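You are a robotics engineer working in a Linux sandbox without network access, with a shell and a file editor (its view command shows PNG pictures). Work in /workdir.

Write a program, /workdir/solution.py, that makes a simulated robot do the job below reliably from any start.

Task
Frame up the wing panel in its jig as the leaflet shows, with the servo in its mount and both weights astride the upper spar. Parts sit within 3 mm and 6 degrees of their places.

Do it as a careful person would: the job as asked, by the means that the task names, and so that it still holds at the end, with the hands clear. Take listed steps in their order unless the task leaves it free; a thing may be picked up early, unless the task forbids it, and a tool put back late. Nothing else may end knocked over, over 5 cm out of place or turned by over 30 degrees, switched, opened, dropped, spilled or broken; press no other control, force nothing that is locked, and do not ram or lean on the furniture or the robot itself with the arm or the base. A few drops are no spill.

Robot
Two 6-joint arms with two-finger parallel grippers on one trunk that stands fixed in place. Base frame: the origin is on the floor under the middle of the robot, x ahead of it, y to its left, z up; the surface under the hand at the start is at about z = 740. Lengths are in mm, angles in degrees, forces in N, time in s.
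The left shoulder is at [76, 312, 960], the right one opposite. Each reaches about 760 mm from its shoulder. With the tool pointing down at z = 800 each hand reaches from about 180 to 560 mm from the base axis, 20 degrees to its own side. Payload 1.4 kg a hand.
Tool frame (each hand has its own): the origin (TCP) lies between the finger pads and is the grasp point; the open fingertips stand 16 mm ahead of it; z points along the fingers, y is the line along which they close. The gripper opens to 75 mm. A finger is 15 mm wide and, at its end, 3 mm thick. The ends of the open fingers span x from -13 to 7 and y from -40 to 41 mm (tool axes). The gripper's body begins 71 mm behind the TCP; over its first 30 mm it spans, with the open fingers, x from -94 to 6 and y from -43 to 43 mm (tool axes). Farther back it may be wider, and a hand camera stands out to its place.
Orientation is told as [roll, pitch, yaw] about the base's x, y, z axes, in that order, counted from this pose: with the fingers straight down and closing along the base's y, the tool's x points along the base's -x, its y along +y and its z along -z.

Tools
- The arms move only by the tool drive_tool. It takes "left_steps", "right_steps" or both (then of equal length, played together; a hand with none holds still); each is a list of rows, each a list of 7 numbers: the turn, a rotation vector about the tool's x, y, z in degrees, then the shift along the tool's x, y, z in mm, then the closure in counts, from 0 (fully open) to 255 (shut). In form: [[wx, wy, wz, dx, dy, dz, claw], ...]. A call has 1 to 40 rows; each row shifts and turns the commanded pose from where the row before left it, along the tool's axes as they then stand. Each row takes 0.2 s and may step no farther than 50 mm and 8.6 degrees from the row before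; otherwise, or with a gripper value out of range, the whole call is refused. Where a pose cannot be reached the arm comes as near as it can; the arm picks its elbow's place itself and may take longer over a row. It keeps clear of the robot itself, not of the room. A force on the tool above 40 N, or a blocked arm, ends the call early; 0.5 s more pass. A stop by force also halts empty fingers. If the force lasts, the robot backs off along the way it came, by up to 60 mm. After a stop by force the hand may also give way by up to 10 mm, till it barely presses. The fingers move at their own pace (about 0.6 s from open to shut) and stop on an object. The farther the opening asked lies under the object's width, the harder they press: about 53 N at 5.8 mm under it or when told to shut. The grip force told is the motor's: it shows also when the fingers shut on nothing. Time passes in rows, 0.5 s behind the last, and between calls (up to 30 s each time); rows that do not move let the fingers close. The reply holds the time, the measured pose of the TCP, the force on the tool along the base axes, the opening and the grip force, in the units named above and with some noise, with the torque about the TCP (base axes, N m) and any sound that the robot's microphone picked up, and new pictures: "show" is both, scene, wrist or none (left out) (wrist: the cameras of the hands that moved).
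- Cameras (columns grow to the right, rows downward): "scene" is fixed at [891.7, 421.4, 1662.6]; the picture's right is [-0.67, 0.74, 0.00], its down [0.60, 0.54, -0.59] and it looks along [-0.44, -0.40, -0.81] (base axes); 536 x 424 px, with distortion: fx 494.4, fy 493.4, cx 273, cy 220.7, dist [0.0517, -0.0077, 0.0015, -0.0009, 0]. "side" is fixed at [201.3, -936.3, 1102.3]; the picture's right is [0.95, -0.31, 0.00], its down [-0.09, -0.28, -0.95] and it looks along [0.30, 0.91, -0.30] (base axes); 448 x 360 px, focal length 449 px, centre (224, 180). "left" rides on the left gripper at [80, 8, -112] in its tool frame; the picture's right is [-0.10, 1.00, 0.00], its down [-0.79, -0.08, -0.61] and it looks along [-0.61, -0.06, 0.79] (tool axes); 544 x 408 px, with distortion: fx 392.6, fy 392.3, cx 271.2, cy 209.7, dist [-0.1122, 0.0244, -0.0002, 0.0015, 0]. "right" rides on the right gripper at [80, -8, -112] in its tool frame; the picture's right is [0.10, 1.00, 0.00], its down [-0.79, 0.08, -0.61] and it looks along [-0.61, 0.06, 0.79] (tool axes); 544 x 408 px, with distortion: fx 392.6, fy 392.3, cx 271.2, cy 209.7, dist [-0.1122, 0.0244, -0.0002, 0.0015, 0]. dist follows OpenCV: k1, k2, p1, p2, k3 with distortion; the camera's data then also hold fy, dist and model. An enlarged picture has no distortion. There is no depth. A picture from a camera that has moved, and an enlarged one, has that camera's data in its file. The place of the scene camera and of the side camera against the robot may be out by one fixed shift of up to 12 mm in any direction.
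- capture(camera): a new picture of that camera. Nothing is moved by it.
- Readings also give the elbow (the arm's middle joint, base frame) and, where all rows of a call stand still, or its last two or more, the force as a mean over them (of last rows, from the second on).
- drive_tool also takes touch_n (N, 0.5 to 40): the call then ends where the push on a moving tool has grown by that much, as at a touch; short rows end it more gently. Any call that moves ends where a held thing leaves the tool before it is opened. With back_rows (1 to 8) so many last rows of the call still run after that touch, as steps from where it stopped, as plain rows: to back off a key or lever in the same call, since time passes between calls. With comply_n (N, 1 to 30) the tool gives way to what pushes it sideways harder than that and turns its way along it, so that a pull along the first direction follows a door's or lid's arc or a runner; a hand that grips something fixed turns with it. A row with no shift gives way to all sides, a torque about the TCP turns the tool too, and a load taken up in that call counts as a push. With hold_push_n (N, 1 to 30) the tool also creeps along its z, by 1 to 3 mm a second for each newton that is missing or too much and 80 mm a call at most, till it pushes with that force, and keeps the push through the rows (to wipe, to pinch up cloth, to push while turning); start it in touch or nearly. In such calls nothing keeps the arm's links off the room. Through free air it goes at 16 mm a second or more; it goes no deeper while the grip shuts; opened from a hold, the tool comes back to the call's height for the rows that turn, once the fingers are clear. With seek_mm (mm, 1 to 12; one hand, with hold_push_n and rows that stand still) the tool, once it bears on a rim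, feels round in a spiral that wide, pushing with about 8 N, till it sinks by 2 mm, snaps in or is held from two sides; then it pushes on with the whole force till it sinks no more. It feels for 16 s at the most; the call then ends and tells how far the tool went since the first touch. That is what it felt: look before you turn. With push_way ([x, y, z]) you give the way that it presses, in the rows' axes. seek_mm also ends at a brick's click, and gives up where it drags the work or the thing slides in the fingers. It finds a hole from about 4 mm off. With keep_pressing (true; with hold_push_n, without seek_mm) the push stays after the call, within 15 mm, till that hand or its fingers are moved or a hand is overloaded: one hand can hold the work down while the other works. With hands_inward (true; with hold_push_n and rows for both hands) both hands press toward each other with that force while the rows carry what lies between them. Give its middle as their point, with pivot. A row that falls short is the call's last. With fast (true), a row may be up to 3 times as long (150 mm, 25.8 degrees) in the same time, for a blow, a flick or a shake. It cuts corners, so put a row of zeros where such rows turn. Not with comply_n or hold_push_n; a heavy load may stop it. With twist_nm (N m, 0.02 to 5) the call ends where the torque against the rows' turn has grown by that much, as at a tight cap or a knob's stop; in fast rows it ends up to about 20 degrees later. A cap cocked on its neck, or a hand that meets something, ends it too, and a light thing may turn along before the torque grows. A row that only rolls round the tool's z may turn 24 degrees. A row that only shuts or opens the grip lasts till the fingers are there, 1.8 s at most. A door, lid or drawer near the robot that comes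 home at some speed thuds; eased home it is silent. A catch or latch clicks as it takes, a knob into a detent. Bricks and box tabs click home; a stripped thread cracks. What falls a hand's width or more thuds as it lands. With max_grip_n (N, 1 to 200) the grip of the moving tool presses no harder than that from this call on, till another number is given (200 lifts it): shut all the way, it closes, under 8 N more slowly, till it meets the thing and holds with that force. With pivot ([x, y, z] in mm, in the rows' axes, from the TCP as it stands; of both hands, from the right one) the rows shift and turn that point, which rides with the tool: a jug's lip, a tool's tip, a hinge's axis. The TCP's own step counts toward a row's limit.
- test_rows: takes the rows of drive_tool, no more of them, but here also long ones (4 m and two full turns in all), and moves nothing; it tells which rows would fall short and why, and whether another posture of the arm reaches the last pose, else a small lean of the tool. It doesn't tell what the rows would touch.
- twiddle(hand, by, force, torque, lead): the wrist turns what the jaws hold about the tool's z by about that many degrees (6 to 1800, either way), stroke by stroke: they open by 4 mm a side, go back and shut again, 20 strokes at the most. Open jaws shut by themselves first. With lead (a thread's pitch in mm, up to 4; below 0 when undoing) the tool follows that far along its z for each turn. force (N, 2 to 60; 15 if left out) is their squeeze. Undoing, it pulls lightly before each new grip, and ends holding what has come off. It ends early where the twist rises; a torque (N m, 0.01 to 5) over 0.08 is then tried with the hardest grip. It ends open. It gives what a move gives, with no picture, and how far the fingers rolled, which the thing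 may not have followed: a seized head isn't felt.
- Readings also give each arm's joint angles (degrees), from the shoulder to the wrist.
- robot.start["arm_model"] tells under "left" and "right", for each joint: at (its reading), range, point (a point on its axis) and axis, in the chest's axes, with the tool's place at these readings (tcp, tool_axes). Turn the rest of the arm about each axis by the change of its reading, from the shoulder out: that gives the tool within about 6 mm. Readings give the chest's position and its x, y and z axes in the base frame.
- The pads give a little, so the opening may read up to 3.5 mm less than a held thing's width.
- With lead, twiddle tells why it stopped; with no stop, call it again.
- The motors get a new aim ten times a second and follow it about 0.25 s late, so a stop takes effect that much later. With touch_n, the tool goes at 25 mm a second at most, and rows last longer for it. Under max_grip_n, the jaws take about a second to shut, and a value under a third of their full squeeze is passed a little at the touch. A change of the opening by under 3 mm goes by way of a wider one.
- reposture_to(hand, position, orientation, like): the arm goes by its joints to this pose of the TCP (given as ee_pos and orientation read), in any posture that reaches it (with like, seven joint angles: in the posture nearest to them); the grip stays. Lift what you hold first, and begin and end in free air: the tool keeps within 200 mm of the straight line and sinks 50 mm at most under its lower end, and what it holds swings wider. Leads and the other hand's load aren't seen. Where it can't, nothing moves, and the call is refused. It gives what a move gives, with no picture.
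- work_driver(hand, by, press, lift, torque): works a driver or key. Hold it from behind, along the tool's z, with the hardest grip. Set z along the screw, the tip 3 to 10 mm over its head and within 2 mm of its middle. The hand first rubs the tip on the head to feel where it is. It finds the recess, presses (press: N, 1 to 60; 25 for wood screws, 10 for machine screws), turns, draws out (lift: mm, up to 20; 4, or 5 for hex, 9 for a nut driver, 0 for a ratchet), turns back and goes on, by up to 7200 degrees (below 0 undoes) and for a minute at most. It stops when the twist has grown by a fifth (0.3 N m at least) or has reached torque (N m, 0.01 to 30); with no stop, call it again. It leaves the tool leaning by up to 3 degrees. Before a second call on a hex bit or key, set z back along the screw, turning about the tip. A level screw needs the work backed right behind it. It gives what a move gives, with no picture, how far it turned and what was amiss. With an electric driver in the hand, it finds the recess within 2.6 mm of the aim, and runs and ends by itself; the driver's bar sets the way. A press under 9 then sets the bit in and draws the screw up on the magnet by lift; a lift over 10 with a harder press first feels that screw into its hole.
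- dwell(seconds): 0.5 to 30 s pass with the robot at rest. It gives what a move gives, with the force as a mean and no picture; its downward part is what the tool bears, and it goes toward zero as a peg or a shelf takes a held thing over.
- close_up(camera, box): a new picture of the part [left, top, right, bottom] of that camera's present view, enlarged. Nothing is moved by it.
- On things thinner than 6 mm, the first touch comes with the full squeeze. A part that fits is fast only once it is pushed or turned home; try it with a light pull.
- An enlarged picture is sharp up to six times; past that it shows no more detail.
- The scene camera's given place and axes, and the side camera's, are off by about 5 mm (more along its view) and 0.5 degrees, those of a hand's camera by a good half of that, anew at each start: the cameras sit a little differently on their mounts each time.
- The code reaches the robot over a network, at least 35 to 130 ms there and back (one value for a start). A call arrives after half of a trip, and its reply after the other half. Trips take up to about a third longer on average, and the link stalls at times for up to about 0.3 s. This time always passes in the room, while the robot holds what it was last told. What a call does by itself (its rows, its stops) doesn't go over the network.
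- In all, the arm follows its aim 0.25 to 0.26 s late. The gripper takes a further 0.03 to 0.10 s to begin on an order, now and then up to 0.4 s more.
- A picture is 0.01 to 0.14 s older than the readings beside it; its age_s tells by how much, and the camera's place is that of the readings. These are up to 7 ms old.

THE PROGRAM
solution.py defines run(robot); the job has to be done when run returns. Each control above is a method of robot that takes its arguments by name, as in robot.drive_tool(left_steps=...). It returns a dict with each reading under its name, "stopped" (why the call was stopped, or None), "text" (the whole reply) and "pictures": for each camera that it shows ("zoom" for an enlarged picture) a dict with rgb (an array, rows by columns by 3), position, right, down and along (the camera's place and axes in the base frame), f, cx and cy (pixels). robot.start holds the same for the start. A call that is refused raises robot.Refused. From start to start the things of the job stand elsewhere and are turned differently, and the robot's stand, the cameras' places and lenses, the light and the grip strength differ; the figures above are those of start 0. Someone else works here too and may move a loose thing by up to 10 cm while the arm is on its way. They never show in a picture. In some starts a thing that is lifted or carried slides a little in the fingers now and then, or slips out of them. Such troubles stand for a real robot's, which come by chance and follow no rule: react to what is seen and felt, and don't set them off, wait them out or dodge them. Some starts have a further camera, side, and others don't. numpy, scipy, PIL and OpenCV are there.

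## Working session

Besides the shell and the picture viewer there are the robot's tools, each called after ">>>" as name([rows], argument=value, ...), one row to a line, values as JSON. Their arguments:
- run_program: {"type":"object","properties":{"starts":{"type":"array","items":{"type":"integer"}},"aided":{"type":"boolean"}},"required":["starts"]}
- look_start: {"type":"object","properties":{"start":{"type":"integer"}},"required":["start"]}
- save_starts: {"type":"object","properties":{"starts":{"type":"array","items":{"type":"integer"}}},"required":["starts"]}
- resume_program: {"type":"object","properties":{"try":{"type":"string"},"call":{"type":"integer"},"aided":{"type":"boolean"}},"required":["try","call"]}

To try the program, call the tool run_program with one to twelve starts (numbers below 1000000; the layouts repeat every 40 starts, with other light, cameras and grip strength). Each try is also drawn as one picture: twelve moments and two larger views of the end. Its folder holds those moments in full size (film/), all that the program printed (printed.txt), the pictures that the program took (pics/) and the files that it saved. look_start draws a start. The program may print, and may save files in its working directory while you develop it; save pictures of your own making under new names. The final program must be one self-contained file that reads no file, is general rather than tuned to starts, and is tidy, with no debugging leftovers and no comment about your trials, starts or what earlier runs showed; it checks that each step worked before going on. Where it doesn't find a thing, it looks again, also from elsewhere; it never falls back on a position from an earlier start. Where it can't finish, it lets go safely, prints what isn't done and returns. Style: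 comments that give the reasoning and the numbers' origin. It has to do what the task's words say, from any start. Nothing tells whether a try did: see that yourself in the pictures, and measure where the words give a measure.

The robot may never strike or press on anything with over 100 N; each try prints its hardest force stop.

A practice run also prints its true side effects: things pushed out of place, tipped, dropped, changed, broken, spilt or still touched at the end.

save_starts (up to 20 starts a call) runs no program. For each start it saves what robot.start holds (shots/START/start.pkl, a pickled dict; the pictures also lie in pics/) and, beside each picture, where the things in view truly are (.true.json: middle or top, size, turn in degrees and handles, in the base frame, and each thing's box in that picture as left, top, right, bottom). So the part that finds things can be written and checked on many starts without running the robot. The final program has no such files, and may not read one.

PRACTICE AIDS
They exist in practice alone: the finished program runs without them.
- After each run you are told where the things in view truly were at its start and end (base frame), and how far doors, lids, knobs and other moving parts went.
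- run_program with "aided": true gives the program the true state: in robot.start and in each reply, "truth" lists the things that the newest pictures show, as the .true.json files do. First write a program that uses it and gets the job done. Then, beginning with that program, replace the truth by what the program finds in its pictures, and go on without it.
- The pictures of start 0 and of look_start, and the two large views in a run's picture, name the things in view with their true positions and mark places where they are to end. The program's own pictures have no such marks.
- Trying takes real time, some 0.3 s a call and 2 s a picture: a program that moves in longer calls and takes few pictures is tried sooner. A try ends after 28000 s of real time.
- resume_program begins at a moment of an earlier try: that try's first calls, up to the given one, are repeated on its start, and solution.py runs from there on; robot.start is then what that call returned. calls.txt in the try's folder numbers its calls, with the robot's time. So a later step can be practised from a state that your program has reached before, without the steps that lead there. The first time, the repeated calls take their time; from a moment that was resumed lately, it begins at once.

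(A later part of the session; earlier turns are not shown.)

```bash
cd /workdir; cat src/65_finding*
```

```text
# ======================================================================================
# Finding parts: first in the racks, else by colour anywhere on the bench.
# ======================================================================================

# Points to look at.  The bench's near edge has its own, since the robot's chest may hide it from the others.
NEAR_SPOTS = ([(-165, y) for y in (110, 330, -110, -330)] + [(-20, 500)]
              + [(-220, y) for y in (0, 150, -150, 300, -300, 450)])
FAR_SPOTS = [(-30, y) for y in (-530, -690, -310, 0, 310)] + [(110, y) for y in (-520, -200, 200, 480)]
# Measured warmth of a rib's top edge, which tells balsa from plywood, and of the whole, which tells brown from orange.
RIB_WARMTHS = {BALSA_RIB: (.1, .38), BROWN_RIB: (.62, .6), ORANGE_RIB: (.7, .88)}
RING = np.array([(np.cos(a), np.sin(a), 0) for a in np.arange(12) * 30 * DEG])


def hue_masks(view):
    """Which pixels pass each colour test; the limits lie midway between the paints' measured hues."""
    red, blue, light = view.hues()
    around = cv2.medianBlur(np.clip(light, 0, 255).astype(np.uint8), 2 * int(view.f / 9) + 1)
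    glaring = (view.smooth.max(2) > .933 * view.white) & (light > 1.03 * around)
    masks = dict(red=(red > .5) & (blue > -.3), brass=(blue < np.where(glaring, -.04, -.6)) & (red < .45),
                 wood=red - blue > np.where(glaring, .02, .2))
    shadowed = grown(masks['red'] | masks['brass'], 4)
    masks['dark'] = (light < .55 * np.maximum(around, np.median(light))) & (abs(red) < .2) & (abs(blue) < .25) & ~shadowed
    return masks


def bare(backdrop, hue):
    """The pixels in which nothing known could have this hue."""
    grounds = ('unknown', 'mat') + ('plate', 'blue', 'robot') * (hue != 'dark') + ('balsa', 'spruce') * (hue in ('dark', 'red'))
    return ~grown(~np.isin(backdrop.paint, [PAINT[paint] for paint in grounds]), 2)


def footprint(points):
    """The convex outline of points on a level, anticlockwise."""
    return cv2.convexHull(points[:, :2].astype(np.float32))[:, 0].astype(float)


def encloses(outline, points):
    outward = (np.roll(outline, -1, 0) - outline)[:, ::-1] * (1, -1)
    return (points[:, :2] @ outward.T <= (outline * outward).sum(1)).all(1)


class Patch:
    """Pixels of one hue, as points on the level just over the mat, with their area in mm2."""

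    def __init__(self, hue, points, area):
        self.hue, self.points, self.area = hue, points, area
        self.middle, self.axis = points.mean(0), long_axis(points)
        self.slope = np.degrees(np.arctan2(self.axis[1], self.axis[0]))

    def could_be(self, kind, least):
        """least: the share of the part's long, narrow side that must show.  Shadows are longer and thinner than blocks."""
        short, middling, long = np.sort(kind.size)
        length = np.ptp(self.points @ self.axis)
        return (self.hue == kind.hue and least * short * long < self.area < 5 * middling * long
                and (not isinstance(kind, Block) or length < min(3.5 * long, self.area / least / 8)))


class Finder(Cell):
    def __init__(self, robot):
        super().__init__(robot)
        self.leads = []                    # patches that have not been looked into

    def patches(self, shot, hue, backdrop):
        """The patches of a hue that nothing known explains."""
        coloured, gaps = hue_masks(shot.view)[hue], int(shot.view.f / 150)
        new = grown(~grown(~(coloured & bare(backdrop, hue)), 1), 1)      # without specks and fringes
        joined = new = ~grown(~grown(new, gaps), gaps)
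        for _ in range(int(shot.view.f / 30)):     # a part that lies on others stands out only between them
            joined = grown(joined, 1) & (coloured | new)
        found = []
        for pixels in blobs(joined, 30):
            pixels = pixels[encloses(footprint(pixels[new[tuple(pixels.T[::-1])]]), pixels)]
            points = shot.ground(pixels, MAT_Z + 7)
            area = (apply(inv(shot.T), points)[:, 2] ** 3).sum() / shot.view.f ** 2 / (shot.T[2, 3] - MAT_Z - 7)
            if 50 < area < 20000:
                x, y, _ = points.mean(0)
                if TABLE_X[0] < x < TABLE_X[1] and TABLE_Y[0] < y < TABLE_Y[1]:
                    found.append(Patch(hue, points[::len(points) // 300 + 1], area))
        return found

    def outline_guesses(self, shot, thing, backdrop, near):
        """(score, pose) pairs in which a long part's outline would cover the patch nearest to a point."""
        kind, patches = thing.kind, [patch for patch in self.patches(shot, thing.kind.hue, backdrop) if patch.area > 150]
        if not patches:
            return []
        patch = min(patches, key=lambda patch: np.linalg.norm(patch.points - near, axis=1).min() - patch.area / 50)
        points, area, centre, axis = patch.points, patch.area, patch.middle, patch.axis
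        level = np.median(self.relief(centre).under(centre + 16 * RING))
        slope = patch.slope + 90 * isinstance(kind, Strip)
        spots, scored = kind.solid.corners - kind.middle, []
        for rest, yaw in product(kind.RESTS, (slope, slope + 180)[:2 - kind.reversible]):
            R = (at(yaw=yaw) @ rest)[:3, :3]
            middle = shot.ground(shot.pixels(centre), level - (spots @ R[2]).min())
            outline = footprint(shot.ground(shot.pixels(middle + spots @ R.T), centre[2]))
            size = cv2.contourArea(outline.astype(np.float32))
            along, reach = points @ axis, outline @ axis[:2]
            # A patch may be cut short or joined to another, so the part may lie at either end of it.
            ends = along.min() - reach.min(), along.max() - reach.max()
            for shift in (np.mean(ends), *(ends if abs(ends[0] - ends[1]) > 12 else ())):
                inside = encloses(outline, points - shift * axis).mean() * area
                scored.append((inside / (area + size - inside), pose(R, middle + shift * axis) @ at(*-kind.middle)))
        return scored

    def swept_guesses(self, shot, thing, backdrop, near):
        """(score, pose) pairs for a block near a point, on any of its faces, and leaning where there is a step."""
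        kind, rings = thing.kind, self.relief(near).under(near + np.multiply.outer((18, 28, 40), RING))
        heights = rings[np.argmax(np.ptp(rings, axis=1) > 6)]
        downhill = -(heights - heights.mean()) @ RING
        axis = np.cross(UP, downhill) / max(np.linalg.norm(downhill), 1e-9)
        leans = (0, 13, 26, 39) if np.ptp(heights) > 6 else (0,)
        middle = shot.ground(shot.pixels(near), np.median(heights) + kind.size.min() / 2)
        poses = [inv(shot.T) @ pose(turn(axis * lean * DEG), middle) @ at(yaw=yaw) @ rest @ at(*-kind.middle)
                 for rest in kind.RESTS for lean in leans for yaw in range(0, 360 // (1 + kind.reversible), 10)]
        coloured = hue_masks(shot.view)[kind.hue] & bare(backdrop, kind.hue)
        return [(score, shot.T @ T) for score, T in sweep(backdrop, kind.solid, poses, coloured)]

    def guesses(self, shot, thing, backdrop, near):
        """The best few resting poses that differ from each other."""
        kind, distinct = thing.kind, []
        scored = (self.swept_guesses if isinstance(kind, Block) else self.outline_guesses)(shot, thing, backdrop, near)
        for _, T in sorted(scored, key=lambda item: -item[0]):
            if len(distinct) < kind.GUESSES and all(kind.differ(T, other, 8, 20) for other in distinct):
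                distinct.append(T)
        rested = [T for guess in distinct for T in self.rests(shot, thing, guess)]
        return rested if isinstance(kind, Block) else [self.sloped(shot, thing, T) for T in rested]

    def sloped(self, shot, thing, T):
        """A long part with one end let down as far as it will go."""
        middle, points = apply(T, thing.kind.middle), apply(T, thing.kind.surface)
        relief, across = self.relief(middle), np.cross(UP, long_axis(points))
        T = max((swung(T, middle, across * slope * DEG) for slope in np.arange(-12, 12.1, .5)),
                key=lambda P: relief.clearance(apply(P, thing.kind.surface), -1))
        return self.rests(shot, thing, T)[0]

    @staticmethod
    def fills(shot, backdrop, kind, T):
        """Any pair of edges may fit a strip, so an unexplained colour must lie between them and end there."""
        drawing = Drawing(shot.view, [(kind.solid, inv(shot.T) @ T)], backdrop.up, backdrop)
        coloured, ground, light = hue_masks(shot.view)[kind.hue], bare(backdrop, kind.hue), shot.view.smooth.mean(2)
        inside = drawing.face >= drawing.first
        around = grown(inside, 7) & ~grown(inside, 3) & ground
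        if isinstance(kind, Block):        # its shape tells enough, and gloss and shadows hide its hue
            return (inside & ground & coloured).sum() > .12 * inside.sum() and (around & coloured).sum() < .6 * around.sum()
        if ((inside & ground & coloured).sum() <= max(.3 * (inside & ground).sum(), .12 * inside.sum())
                or (around & coloured).sum() >= .3 * around.sum()):
            return False
        # A wooden floor beyond the bench has the hue of balsa, but lies in the shade.
        expected = np.exp(drawing.looks[drawing.face[inside], 1].mean()) * np.percentile(light[around], 75)
        return np.median(light[inside]) > .45 * expected

    def candidates(self, shot, thing, backdrop, near):
        """The poses near a point in which the part fits this picture fairly."""
        kind, found = thing.kind, []
        cov = carried(at(*kind.middle), kind.GUESSED)
        for T in self.guesses(shot, thing, backdrop, near):
            sighting = self.sight(shot, backdrop, kind, T, cov)
            if sighting.good(.4):
                sighting = self.sight(shot, backdrop, kind, self.rests(shot, thing, sighting.T)[0], cov / 9)
                if self.fills(shot, backdrop, kind, sighting.T):
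                    found.append(self.rests(shot, thing, sighting.T)[0])
        return found

    def identify(self, looks, thing, poses):
        """Of some poses, the sighting that fits some (shot, backdrop) pairs best, and whether that is beyond doubt."""
        kind, rated = thing.kind, []
        for T in poses:
            sightings = [self.sight(*look, kind, T, carried(at(*kind.middle), kind.GUESSED / 9)) for look in looks]
            shot, best = max(zip(looks, sightings), key=lambda pair: pair[1].merit(2))
            rated.append((sum(sighting.merit(2) for sighting in sightings), best, shot[0]))
        merit, best, shot = max(rated, key=lambda item: item[0], default=(0, None, None))
        if best is None or not best.good(.6, 60):
            return Sighting(None, None), False
        rival = max([other[0] for other in rated if kind.differ(best.T, other[1].T, np.inf, 45)], default=0)
        best.T = self.settle(shot, thing, best.T)
        return best, best.good(.8) and merit - rival > .25 * best.count

    def look_into(self, kind, point, slope, T, side):
        """A close look at a patch with its long axis at some heading, or at the part if its pose T is roughly known."""
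        if not isinstance(kind, Strip):
            yaws = (0, 30, -30, 60, -60, 90, -90) if side == 0 else np.array([75, 100, 50, -75, -100]) * (-1) ** side
            return self.look_at(point, 220, 2.2 if isinstance(kind, Block) else 1.3, yaws, (-10, -10, -10, 25)[side])
        if side in (1, 2) and T is not None:       # which way round a strip lies shows best in its end
            end = (-1) ** side
            yaw = (heading(T) - 90 * end + 180) % 360 - 180
            return self.look_at(apply(T, (0, 150 * end, 4)), 200, 2.2, yaw + np.array([0, 20, -20, 40, -40]), -20)
        yaws = slope % 180 - 90 + np.array([0, 180, -180, 20, -20] if side % 2 == 0 else [180, -180, 30, -30])
        return self.look_at(point, 300, 1, yaws, -10 if side < 2 else -35)

    def inspect(self, thing, lead):
        """Looks closely at a patch, and from further sides while it is unsure how the part lies."""
        point, looks, poses, best = lead.middle, [], [], Sighting(None, None)
        for side in range(4):
            try:
                shot = self.look_into(thing.kind, point, lead.slope, best.T, side)
            except Unreachable:
                continue
            looks.append((shot, self.backdrop(shot)))
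            poses += self.candidates(shot, thing, looks[-1][1], point)
            best, sure = self.identify(looks, thing, poses)
            if best.T is not None:
                aimed, point = point, apply(best.T, thing.kind.middle)
                if sure and np.linalg.norm((point - aimed)[:2]) < 40:
                    break
            elif len(looks) > 1 and not poses:
                break
        thing.T = best.T if best.good(thing.kind.KNOWN_BY) else None
        return thing.T is not None

    def survey(self, x, y, lean):
        """Notes the unexplained patches round a point."""
        shot = self.look_at((x, y, MAT_Z), 380, lean=lean)
        backdrop = self.backdrop(shot)
        for hue in sorted({thing.kind.hue for thing in self.things if thing.T is None}):
            self.leads += self.patches(shot, hue, backdrop)

    def follow_leads(self, thing, least):
        """Looks into the patches that could be the part, largest first."""
        kind = thing.kind
        for lead in sorted((lead for lead in self.leads if lead.could_be(kind, least)), key=lambda lead: -lead.area):
            if lead in self.leads:
                others = [other for other in self.leads if other is not lead]
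                self.leads = [other for other in others if other.hue != kind.hue or np.linalg.norm(other.middle - lead.middle) > 25]
                if self.inspect(thing, lead):
                    if lead.area > 2.3 * np.sort(kind.size)[1:].prod():      # two weights side by side
                        self.leads.append(lead)
                    return

    def follow_hint(self, thing):
        thing.T, seen = thing.hints.pop(), False
        try:
            seen = self.locate(self.look_over(thing), thing, thing.kind.KNOWN_BY)
        finally:
            thing.T = thing.T if seen else None

    def find(self, thing):
        """Searches the bench, beginning where the part was last seen, and then once more from other angles."""
        spots = NEAR_SPOTS + FAR_SPOTS if isinstance(thing.kind, Block) else FAR_SPOTS + NEAR_SPOTS
        if thing.last_seen is not None:
            x, y, _ = thing.last_seen
            spots = ([(max(x + ahead, -220), y) for ahead in (20, -70, 110)]
                     + sorted(spots, key=lambda spot: abs(spot[1] - y)))
            self.leads = []
        tries = [(self.follow_hint, thing)] * len(thing.hints) + [(self.follow_leads, thing, .6)]
        for aside, lean in (0, 0), (-70, -30):
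            for x, y in spots:
                tries += [(self.survey, x, y + aside, lean), (self.follow_leads, thing, .6)]
            tries += [(self.follow_leads, thing, .15)]
        thing.sought = True
        for action, *arguments in tries:
            if thing.T is None:
                try:
                    action(*arguments)
                except Trouble as trouble:
                    print(trouble)
        return thing.T is not None

    def warmths(self, shot, rib):
        """How warm a rib in the rack looks, along its top edge and all over; None if it is not seen there."""
        red, blue, light = shot.view.hues()
        backdrop = self.backdrop(shot, rib)
        drawing = Drawing(shot.view, [(rib.kind.solid, inv(shot.T) @ rib.T)], backdrop.up, backdrop)
        x, own = np.r_[-72:-62:3, -49:-33:3, 40:72:4], drawing.face >= drawing.first      # x: between the notches
        pixels = shot.pixels(apply(rib.T, np.c_[x, 0 * x, rib_height(x)])).round()
        column, row = np.clip(pixels, 0, np.array(own.shape[::-1]) - 1).astype(int).T
        top = row[own[row, column]], column[own[row, column]]
        if len(top[0]) >= 10:
            warmths = np.median((red - blue)[top]), np.median((red - blue)[own])
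            if warmths[0] > .2 or np.median(light[top]) > 1.2 * np.median(light[drawing.paint == PAINT['mat']]):
                return warmths

    def stock_ribs(self):
        """Shares the kit's kinds out among the ribs in their rack, as their colours fit best."""
        ribs, found = [Thing(BALSA_RIB, at(RACK_X, y, MAT_Z)) for y in RACK_SLOTS], {}
        self.things = ribs
        for yaws in (-25, 0, 25), (25, 45, 0), (-50, -70):
            unseen = [rib for rib in ribs if found.get(rib) is None]
            if unseen:
                shot = self.look_at((20, np.mean([rib.T[1, 3] for rib in unseen]), 0), 270, yaws=yaws)
                found.update({rib: self.warmths(shot, rib) for rib in unseen})
        self.things = [rib for rib in ribs if found[rib] is not None]
        kinds = [kind for kind in RIB_WARMTHS for _ in range(KIT[kind])]
        misfits = [[np.linalg.norm(np.subtract(found[rib], RIB_WARMTHS[kind])) ** 2 for kind in kinds]
                   for rib in self.things]
        for rib, kind in zip(*linear_sum_assignment(np.reshape(misfits, (-1, len(kinds))))):
            self.things[rib].kind = kinds[kind]

    def stock_strips(self):
        """Tries each kind of strip on each lane of their rack; lanes that seem empty get a look from another angle."""
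        empty = list(LANES)
        for lean in -10, -40:
            if empty:
                shot = self.look_at((-120, np.mean(empty), 0), 270, lean=lean)
                backdrop = self.backdrop(shot)
                for y in list(empty):
                    tries = [(self.sight(shot, backdrop, kind, at(LANE_X, y, LANE_Z, yaw=90), kind.LYING), kind)
                             for kind in KIT if isinstance(kind, Strip)
                             and sum(thing.kind is kind for thing in self.things) < KIT[kind]]
                    sighting, kind = max(tries, key=lambda item: item[0].share * item[0].good())
                    if sighting.good():
                        self.things.append(Thing(kind, sighting.T))
                        empty.remove(y)

    def take_stock(self):
        self.stock_ribs()
        self.stock_strips()
        for kind, count in KIT.items():
            self.things += [Thing(kind) for _ in range(count - sum(thing.kind is kind for thing in self.things))]
```

```bash
cd /workdir; cat src/70_planning* src/80_handling*
```

```text
# ======================================================================================
# Planning: which hand grips where, and where a part is set down in between if it must be.
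# ======================================================================================

class Place:
    """A pose for a part.

    rise: how far over it the part is lined up, 3 mm clear of what guides it in.
    tipped: the pose that the part drops into from here, if it is let go on an edge.
    snug: it is a close fit in both x and y, without a chamfer.
    """

    def __init__(self, T, rise, guided=True, tipped=None, snug=False):
        self.T, self.rise, self.guided, self.tipped, self.snug = T, rise, guided, tipped, snug

    def ways(self, kind):
        return [self] + [Place(self.T @ at(yaw=180), self.rise, self.guided, snug=self.snug)] * kind.reversible

    def holds(self, thing, aside=2., above=1.6):
        """Whether the part sits here, with a third of the allowed 3 mm and 6 degrees to spare."""
        kind, T = thing.kind, thing.where()
        for way in self.ways(kind):
            misses = apply(T, kind.corners) - apply(way.T, kind.corners)
            if (np.linalg.norm(misses.mean(0)[:2]) < aside and abs(misses[:, 2].mean()) < above
                    and abs(misses[:, 2]).max() < above + .9 and gap(T, way.T)[1] < 4):
                return True
        return False

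    def has_caught(self, thing):
        """Whether a held part is so far between its guides that it will drop home, should the fingers be in the way."""
        return self.holds(thing, 3, np.clip(self.rise - 6, 1.6, 4))


class Station:
    """What it costs each hand to take or leave a part with each grasp at one place."""

    def __init__(self, relief, kind, place):
        self.relief, self.kind, self.place, self.T = relief, kind, place, place.T
        self.rooms, self.eases = {}, {}

    def upright(self, grasp):
        """Whether the tool comes enough from above, and closes about level."""
        _, closing, pointing = self.T[2, :3] @ grasp.tool[:3, :3]
        return pointing < -np.cos(50 * DEG) and abs(closing) < np.sin(38 * DEG)

    def room(self, grasp):
        """The cost of the fingers' nearness to other things, and by how much they can open."""
        if grasp not in self.rooms:
            tool = self.T @ grasp.tool

            def clear(spare, margin, height=-.1):
                points = FINGER_POINTS + np.sign(FINGER_POINTS) * (0, (grasp.width + spare) / 2, 0)
                return self.relief.clearance(apply(tool, points), margin) > height

            self.rooms[grasp] = np.inf, 0.
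            if clear(-.6, 0) and self.relief.clearance(apply(tool, BODY_POINTS), 10) > 3:
                cost = 4 * (not clear(-.6, 0, .9)) + 1.5 * (not clear(0, 1.5, .9)) + 1.5 * (not clear(0, 2.5, 2.9))
                self.rooms[grasp] = cost, next((spare for spare in (16, 12, 8, 5) if clear(spare, 1.5)), 4)
        return self.rooms[grasp]

    def taking(self, grasp):
        cost, spare = self.room(grasp)
        return cost + (16 - spare) / 5 + 6 * (spare < 8)

    def leaving(self, grasp):
        cost, spare = self.room(grasp)
        drop = 0 if self.place.tipped is None else gap(self.T, self.place.tipped)[1]
        return cost + max(10 - spare, 0) / 2 + drop / 10

    def ease(self, arm, grasp):
        """The cost of nearness to the arm's limits, there and at the height of travel."""
        if (arm, grasp) not in self.eases:
            tool = self.T @ grasp.tool
            ease = arm.ease(tool)
            if ease > 1:
                ease = min(ease, arm.ease(shifted(tool, UP * (SAFE_Z + 10 - min(self.T[2, 3], 20)))) + 3)
            self.eases[arm, grasp] = 12 / (ease + 1) if ease > 1 else np.inf
        return self.eases[arm, grasp]


class Move:
    """One hand takes a part with one grasp from one station to another."""

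    def __init__(self, cost=np.inf, arm=None, grasp=None, start=None, end=None):
        self.cost, self.arm, self.grasp = cost, arm, grasp
        if grasp is not None:
            self.origin, self.place = start.place, end.place
            self.opening = grasp.width + max(start.room(grasp)[1], 8)
            self.parting = grasp.width + max(end.room(grasp)[1], 5)


class Planner(Finder):
    def __init__(self, robot):
        super().__init__(robot)
        self.tried = []                    # the moves of the present step

    def doubt(self, start, arm, grasp):
        """If the part is back where a move began, that move has failed, and those like it may fail too."""
        return sum(2 + 2 * (move.arm is arm) for move in self.tried
                   if gap(move.origin.T, start.T)[0] < 8 and gap(move.grasp.tool, grasp.tool)[1] < 20)

    def direct(self, start, ends, limit=np.inf):
        """The cheapest move under a limit from a station to any of some others."""
        best = Move(limit)
        for grasp, end in product(filter(start.upright, start.kind.grasps), ends):
            if grasp.cost < best.cost and end.upright(grasp) and grasp.cost + start.taking(grasp) < best.cost:
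                for arm in self.arms:
                    cost = grasp.cost + self.doubt(start, arm, grasp) + start.taking(grasp) + start.ease(arm, grasp)
                    cost += end.leaving(grasp) if cost < best.cost else np.inf
                    cost += end.ease(arm, grasp) if cost < best.cost else np.inf
                    if cost < best.cost:
                        best = Move(cost, arm, grasp, start, end)
        return best

    def toward(self, start, ends, stops):
        """The first move toward any of the ends: direct if that is easy, else by way of a stop."""
        best = self.direct(start, ends)
        cheapest = best.cost
        for stop in stops:
            if cheapest < 12:
                break
            first = self.direct(start, [stop], cheapest - 4)
            if first.grasp is not None:
                onward = self.direct(stop, ends, cheapest - 3 - first.cost)
                if onward.grasp is not None:
                    best, cheapest = first, first.cost + onward.cost + 3
        return best

    def free(self, places, berth, thing):
        others = [other for other in self.things if other.T is not None and other is not thing]
        points = np.vstack([apply(other.T, [*other.kind.outline, other.kind.middle]) for other in others])
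        return [place for place in places if np.linalg.norm((points - place.T[:3, 3])[:, :2], axis=1).min() > berth]

    def on_mat(self, thing, rests, tips=()):
        """Places for a block on the free mat in front of the jig, on each of its rests, and tipped by some angles."""
        kind, own = thing.kind, thing.T[1, 3]
        spots = self.free([Place(at(-150, y, MAT_Z), 0) for y in range(-165, 350, 30)], 55, thing)
        spots = dict.fromkeys(min(spots, key=lambda spot: abs(spot.T[1, 3] - y))
                              for y in (-15, -105, own / 2, own) if spots)

        def standing(spot, yaw, turned):
            turned = turned @ at(*-kind.middle)
            return spot.T @ at(z=-apply(turned, kind.solid.corners)[:, 2].min(), yaw=yaw) @ turned

        places = []
        for spot, yaw, rest in product(spots, (0, 180, 90, -90, 45, -45, 135, -135), rests):
            flat, (long, wide, high) = standing(spot, yaw, rest), abs(rest[:3, :3]) @ kind.size
            places.append(Place(flat, 7, False))
            for tip, (roll, pitch, base) in product(tips, ((1, 0, wide), (0, 1, long))):
                if abs(tip) * DEG < .8 * np.arctan2(base, high):       # so that it falls back, not over
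                    places.append(Place(standing(spot, yaw, at(roll=roll * tip, pitch=pitch * tip) @ rest), 7, False, flat))
        return places

    def stopovers(self, thing):
        """Free places where a part can stand upright between two grasps."""
        kind = thing.kind
        if isinstance(kind, Block):
            return self.on_mat(thing, kind.RESTS[:1])
        if isinstance(kind, Rib):
            slots = [at(0, y, 0) for y in SLOTS[1:-1]] + [at(RACK_X, y, MAT_Z) for y in RACK_SLOTS[:4]]
            ribs = [other.T for other in self.things if isinstance(other.kind, Rib) and other.T is not None]
            return [Place(T, 11) for T in slots if all(gap(T, other)[0] > 20 for other in ribs)]
        lanes = [Place(at(LANE_X, y, LANE_Z, yaw=yaw), 6, False) for y in LANES[1:5] for yaw in (90, -90)]
        # The ribs' crowns are level behind the notch, or across it for a wide strip.
        crowns = [Place(at(SPAR_X + 11 * (kind.size[0] < 20), y, rib_height(SPAR_X), yaw=yaw), 6, False)
                  for y in (0, -38, -76, -114) for yaw in (0, 180)]
        return self.free(lanes, 15, thing) + crowns * all(t.placed for t in self.things if isinstance(t.kind, Rib))

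    def plan(self, thing, place):
        """The next move toward a place; it has no grasp if there is none."""
        kind, reliefs = thing.kind, {}

        def stations(places):
            for place in places:
                spot = tuple(place.T[:2, 3].round(-1))
                reliefs[spot] = reliefs.get(spot) or self.relief(spot, thing)
                yield Station(reliefs[spot], kind, place)

        def stops(places):
            return stations(place for place in places if not place.holds(thing, 10, 5))

        start, = stations([Place(thing.T, 11, isinstance(kind, Rib))])
        best = self.toward(start, list(stations(place.ways(kind))), stops(self.stopovers(thing)))
        if isinstance(kind, Block):
            # Else it is stood up, or at least moved to where it is easier to grip.  One move turns it by
            # 75 degrees at most, so it may be let go tipped and drop the rest of the way.
            lying = max(kind.RESTS, key=lambda rest: rest[2, :3] @ thing.T[2, :3])
            for rests in kind.RESTS[:1], kind.RESTS[1:5] if tilt(lying) > 135 else [], [lying]:
                if best.grasp is None:
                    ends = list(stops(self.on_mat(thing, rests, (17, -17, 34, -34))))
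                    best = self.toward(start, ends, stops(self.on_mat(thing, [lying]) if tilt(lying) > 45 else []))
        return best


# ======================================================================================
# Picking up and putting in.
# ======================================================================================

PRESS = 4.                               # N: gets past the joints' friction and the chamfers, and harms nothing
RUB = 2.5                                # N with which a part bears on a rim while it is slid into the gap


class Handler(Planner):
    def pick(self, thing, move):
        arm, grasp, kind, planned = self.take_turn(move.arm), move.grasp, thing.kind, thing.T
        tips = np.array([apply(FINGERTIP, (x, y * move.opening / 2, 0)) for x in (-7, 7) for y in (-1, 1)])
        rise = apply(thing.T, kind.solid.corners)[:, 2].max() + 10 - apply(thing.T @ grasp.tool, tips)[:, 2].min()
        arm.travel(shifted(thing.T @ grasp.tool, rise * UP), move.opening)
        for _ in range(5):
            if not self.locate(self.look(arm), thing, .35):      # a brown rib's shady side hardly shows
                thing.lose(thing.T)
                raise Trouble(f'the {kind.name} is not where it was')
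            if gap(thing.T, planned)[0] > 15 or gap(thing.T, planned)[1] > 10:
                raise Trouble(f'the {kind.name} has moved')
            tool = thing.T @ grasp.tool
            off = tool[:3, 3] - arm.tool()[:3, 3]
            if abs(off[2]) < 1.5 and np.linalg.norm(off) < 2.5:
                break
            arm.follow(arm.route([shifted(tool, max(-off[2] - 3, 6) * UP), tool], 2.5))
        if self.relief(thing.middle(), thing).clearance(apply(tool, tips)) < 1.6 and not isinstance(kind, Block):
            arm.follow([arm.q] * 3, free=False, forces=[-UP * RUB] * 3)      # a low part is felt for on its ground
        arm.grip()
        if not grasp.fits(arm.opening):
            arm.release(max(move.opening, arm.opening + 6))
            raise Trouble(f'the fingers did not close on the {kind.name}')
        move.origin.T = thing.T
        thing.T, thing.holder, arm.load, arm.move = inv(arm.tool()) @ thing.T, arm, thing, move
        thing.square()

    @staticmethod
    def misses(thing, place):
        """From where the part meets its guides to where it should."""
        return apply(place.T, thing.kind.guided) - apply(thing.where(), thing.kind.guided)

    def line_up(self, arm, place, height):
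        """Comes down to a height over the place, and again from above until the readings say it is in line.

        Friction then holds each joint as it will on the rest of the way down.
        """
        thing = arm.load
        for attempt in range(4):
            over = shifted(place.T @ inv(thing.T), height * UP)
            arm.follow(arm.route([shifted(over, max(arm.tool()[2, 3] - over[2, 3] - 3, 6) * UP), over], 2))
            if attempt == 0:
                self.watch_load(arm, from_side=False)
            if (abs(self.misses(thing, place)[:, :2]) * thing.kind.WEIGHTS).max() < (.9 if place.guided else 1.5):
                return

    @staticmethod
    def press_home(arm, place, path=(), forces=()):
        """Goes on from a path down to the place, presses, and eases off till the part just rests there."""
        thing = arm.load
        path = list(path) + arm.line(path[-1] if path else arm.q, place.T @ inv(thing.T), 1.8)
        first = forces[-1] if forces else 0 * UP
        forces = list(forces) + [first * (0, 0, 1)] * (len(path) - len(forces))
        presses = np.array([.4, .7, 1, 1, 1, .6, .25]) * PRESS + 9.81 * thing.kind.kg
        arm.follow(path + path[-1:] * len(presses), free=False, forces=forces + [-UP * press for press in presses])

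    def nudge(self, arm, place):
        """Slides a part that stands on a rim toward its gap, with a push that grows till friction is overcome."""
        thing = arm.load
        miss = self.misses(thing, place).mean(0)
        way = miss * (*thing.kind.WEIGHTS, 0)
        way /= max(np.linalg.norm(way), .5)
        down = -UP * (RUB + 9.81 * thing.kind.kg)
        level, path, forces = shifted(place.T, -miss[2] * UP), [arm.q], []
        for share, swing in zip(np.linspace(0, 1, 13), [0, 0, 0, 1, 0, -1, 0, 1, 0, -1, 0, 1, 0]):
            path += arm.line(path[-1], level @ at(yaw=swing * share * thing.kind.SWING) @ inv(thing.T), 20)
            forces.append(down + way * RUB * share)
        self.press_home(arm, place, path[1:], forces)

    def tilt_in(self, arm, place):
        """Enters a snug place corner first.  Its walls line the part up as it is pushed against them and righted."""
        thing, rim = arm.load, shifted(place.T, (place.rise - 3) * UP)
        corners = thing.kind.solid.corners
        half = abs(corners[corners[:, 2] == 0]).max(0)

        def entering(way, lift, aside, depth):
            """The low corner lies aside of its own and under the rim, with the far edges lifted over it."""
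            vector = np.cross(UP, way * lift / np.maximum(2 * half, 1))
            return shifted(swung(rim, rim[:3, 3] + way * half, vector), -way * aside - depth * UP)

        # Rows of lift, aside, depth, push and press.  A lift of 3.3 mm catches the walls; more would wedge the servo.
        stages = (3.3, 3, -4, 0, 0), (3.3, 3, 2, 0, RUB), (3.3, .5, 3, RUB, RUB), (0, 0, 5, RUB, RUB)
        # It leans toward the nose, where the ribs' walls are higher, and to the side that suits the arm.
        way = max(np.array([(-1., 1, 0), (-1, -1, 0)]), key=lambda way: arm.ease(entering(way, 3.3, 3, 0) @ inv(thing.T)))
        below = rim[2, 3] + 6 - thing.where()[2, 3]
        if below > 0:                      # straight out before it is tilted again
            arm.slide(shifted(arm.tool(), below * UP))
        self.line_up(arm, Place(entering(way, 3.3, 3, 0), 0, False), 4)
        path, forces = [arm.q], []
        for first, last in zip(stages, stages[1:]):
            for *stage, push, press in np.linspace(first, last, 7)[1:]:
                path += arm.line(path[-1], entering(way, *stage) @ inv(thing.T), 20)
                forces.append(way * push - UP * press)
        self.press_home(arm, place, path[1:], forces)

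    @staticmethod
    def level_spar(arm, place):
        """A rib may roll the lower spar onto an edge.  Drawn across it, the rib's flat underside rolls it back."""
        stages = (0, 17, 0), (-9, 17, 0), (-9, 13, RUB), (-14, 8, RUB), (-14, 17, 0)      # x, z and press
        path, forces = [arm.q], []
        for x, z, press in stages:
            path += arm.line(path[-1], place.T @ at(x, 0, z) @ inv(arm.load.T), 1. if press else 3.)
            forces += [-UP * press] * (len(path) - 1 - len(forces))
        arm.follow(path[1:], free=False, forces=forces)

    def is_home(self, arm, place):
        self.watch_load(arm)
        return place.has_caught(arm.load)

    def let_go(self, arm, opening):
        thing = arm.load
        thing.T, thing.holder = thing.where(), None
        arm.release(opening)

    def put(self, arm, place):
        """Puts the held part down; False, with the part still in the fingers, if it will not go in."""
        thing, over_fences = arm.load, FENCE_TOP + 3 - place.T[2, 3]
        arm.travel(shifted(place.T, max(place.rise + 10, over_fences + 8) * UP) @ inv(thing.T))
        self.watch_load(arm)
        if isinstance(thing.kind, Strip) and over_fences > place.rise + 3 and place.guided:
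            self.line_up(arm, place, over_fences)
        for _ in range(4):
            if place.snug:
                self.tilt_in(arm, place)
            else:
                self.line_up(arm, place, place.rise)
                self.press_home(arm, place)
            if not place.guided or self.is_home(arm, place):
                break
            self.nudge(arm, place)
            if self.is_home(arm, place):
                break
            if isinstance(thing.kind, Rib) and 3.5 < thing.where()[2, 3] < 7:      # in the clips, but not on the plate
                self.level_spar(arm, place)
        else:
            return False
        self.let_go(arm, arm.move.parting)
        return True

    def give_back(self, arm):
        """Sets the held part down where it was picked up, by the readings alone."""
        thing, origin = arm.load, arm.move.origin.T
        arm.travel(shifted(origin, 11 * UP) @ inv(thing.T))
        self.press_home(arm, arm.move.origin)
        self.let_go(arm, arm.move.opening)
        thing.lose(origin)

    def check(self, arm, thing, place):
        """Looks at where a part has come to lie: from the side with the other hand, else from closer by."""
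        if self.locate_at(self.look_on(arm, thing), thing, place) and place.holds(thing):
            return
        if not any(self.locate_at(self.look_over(thing, again), thing, place) for again in (False, True)):
            thing.lose()
```

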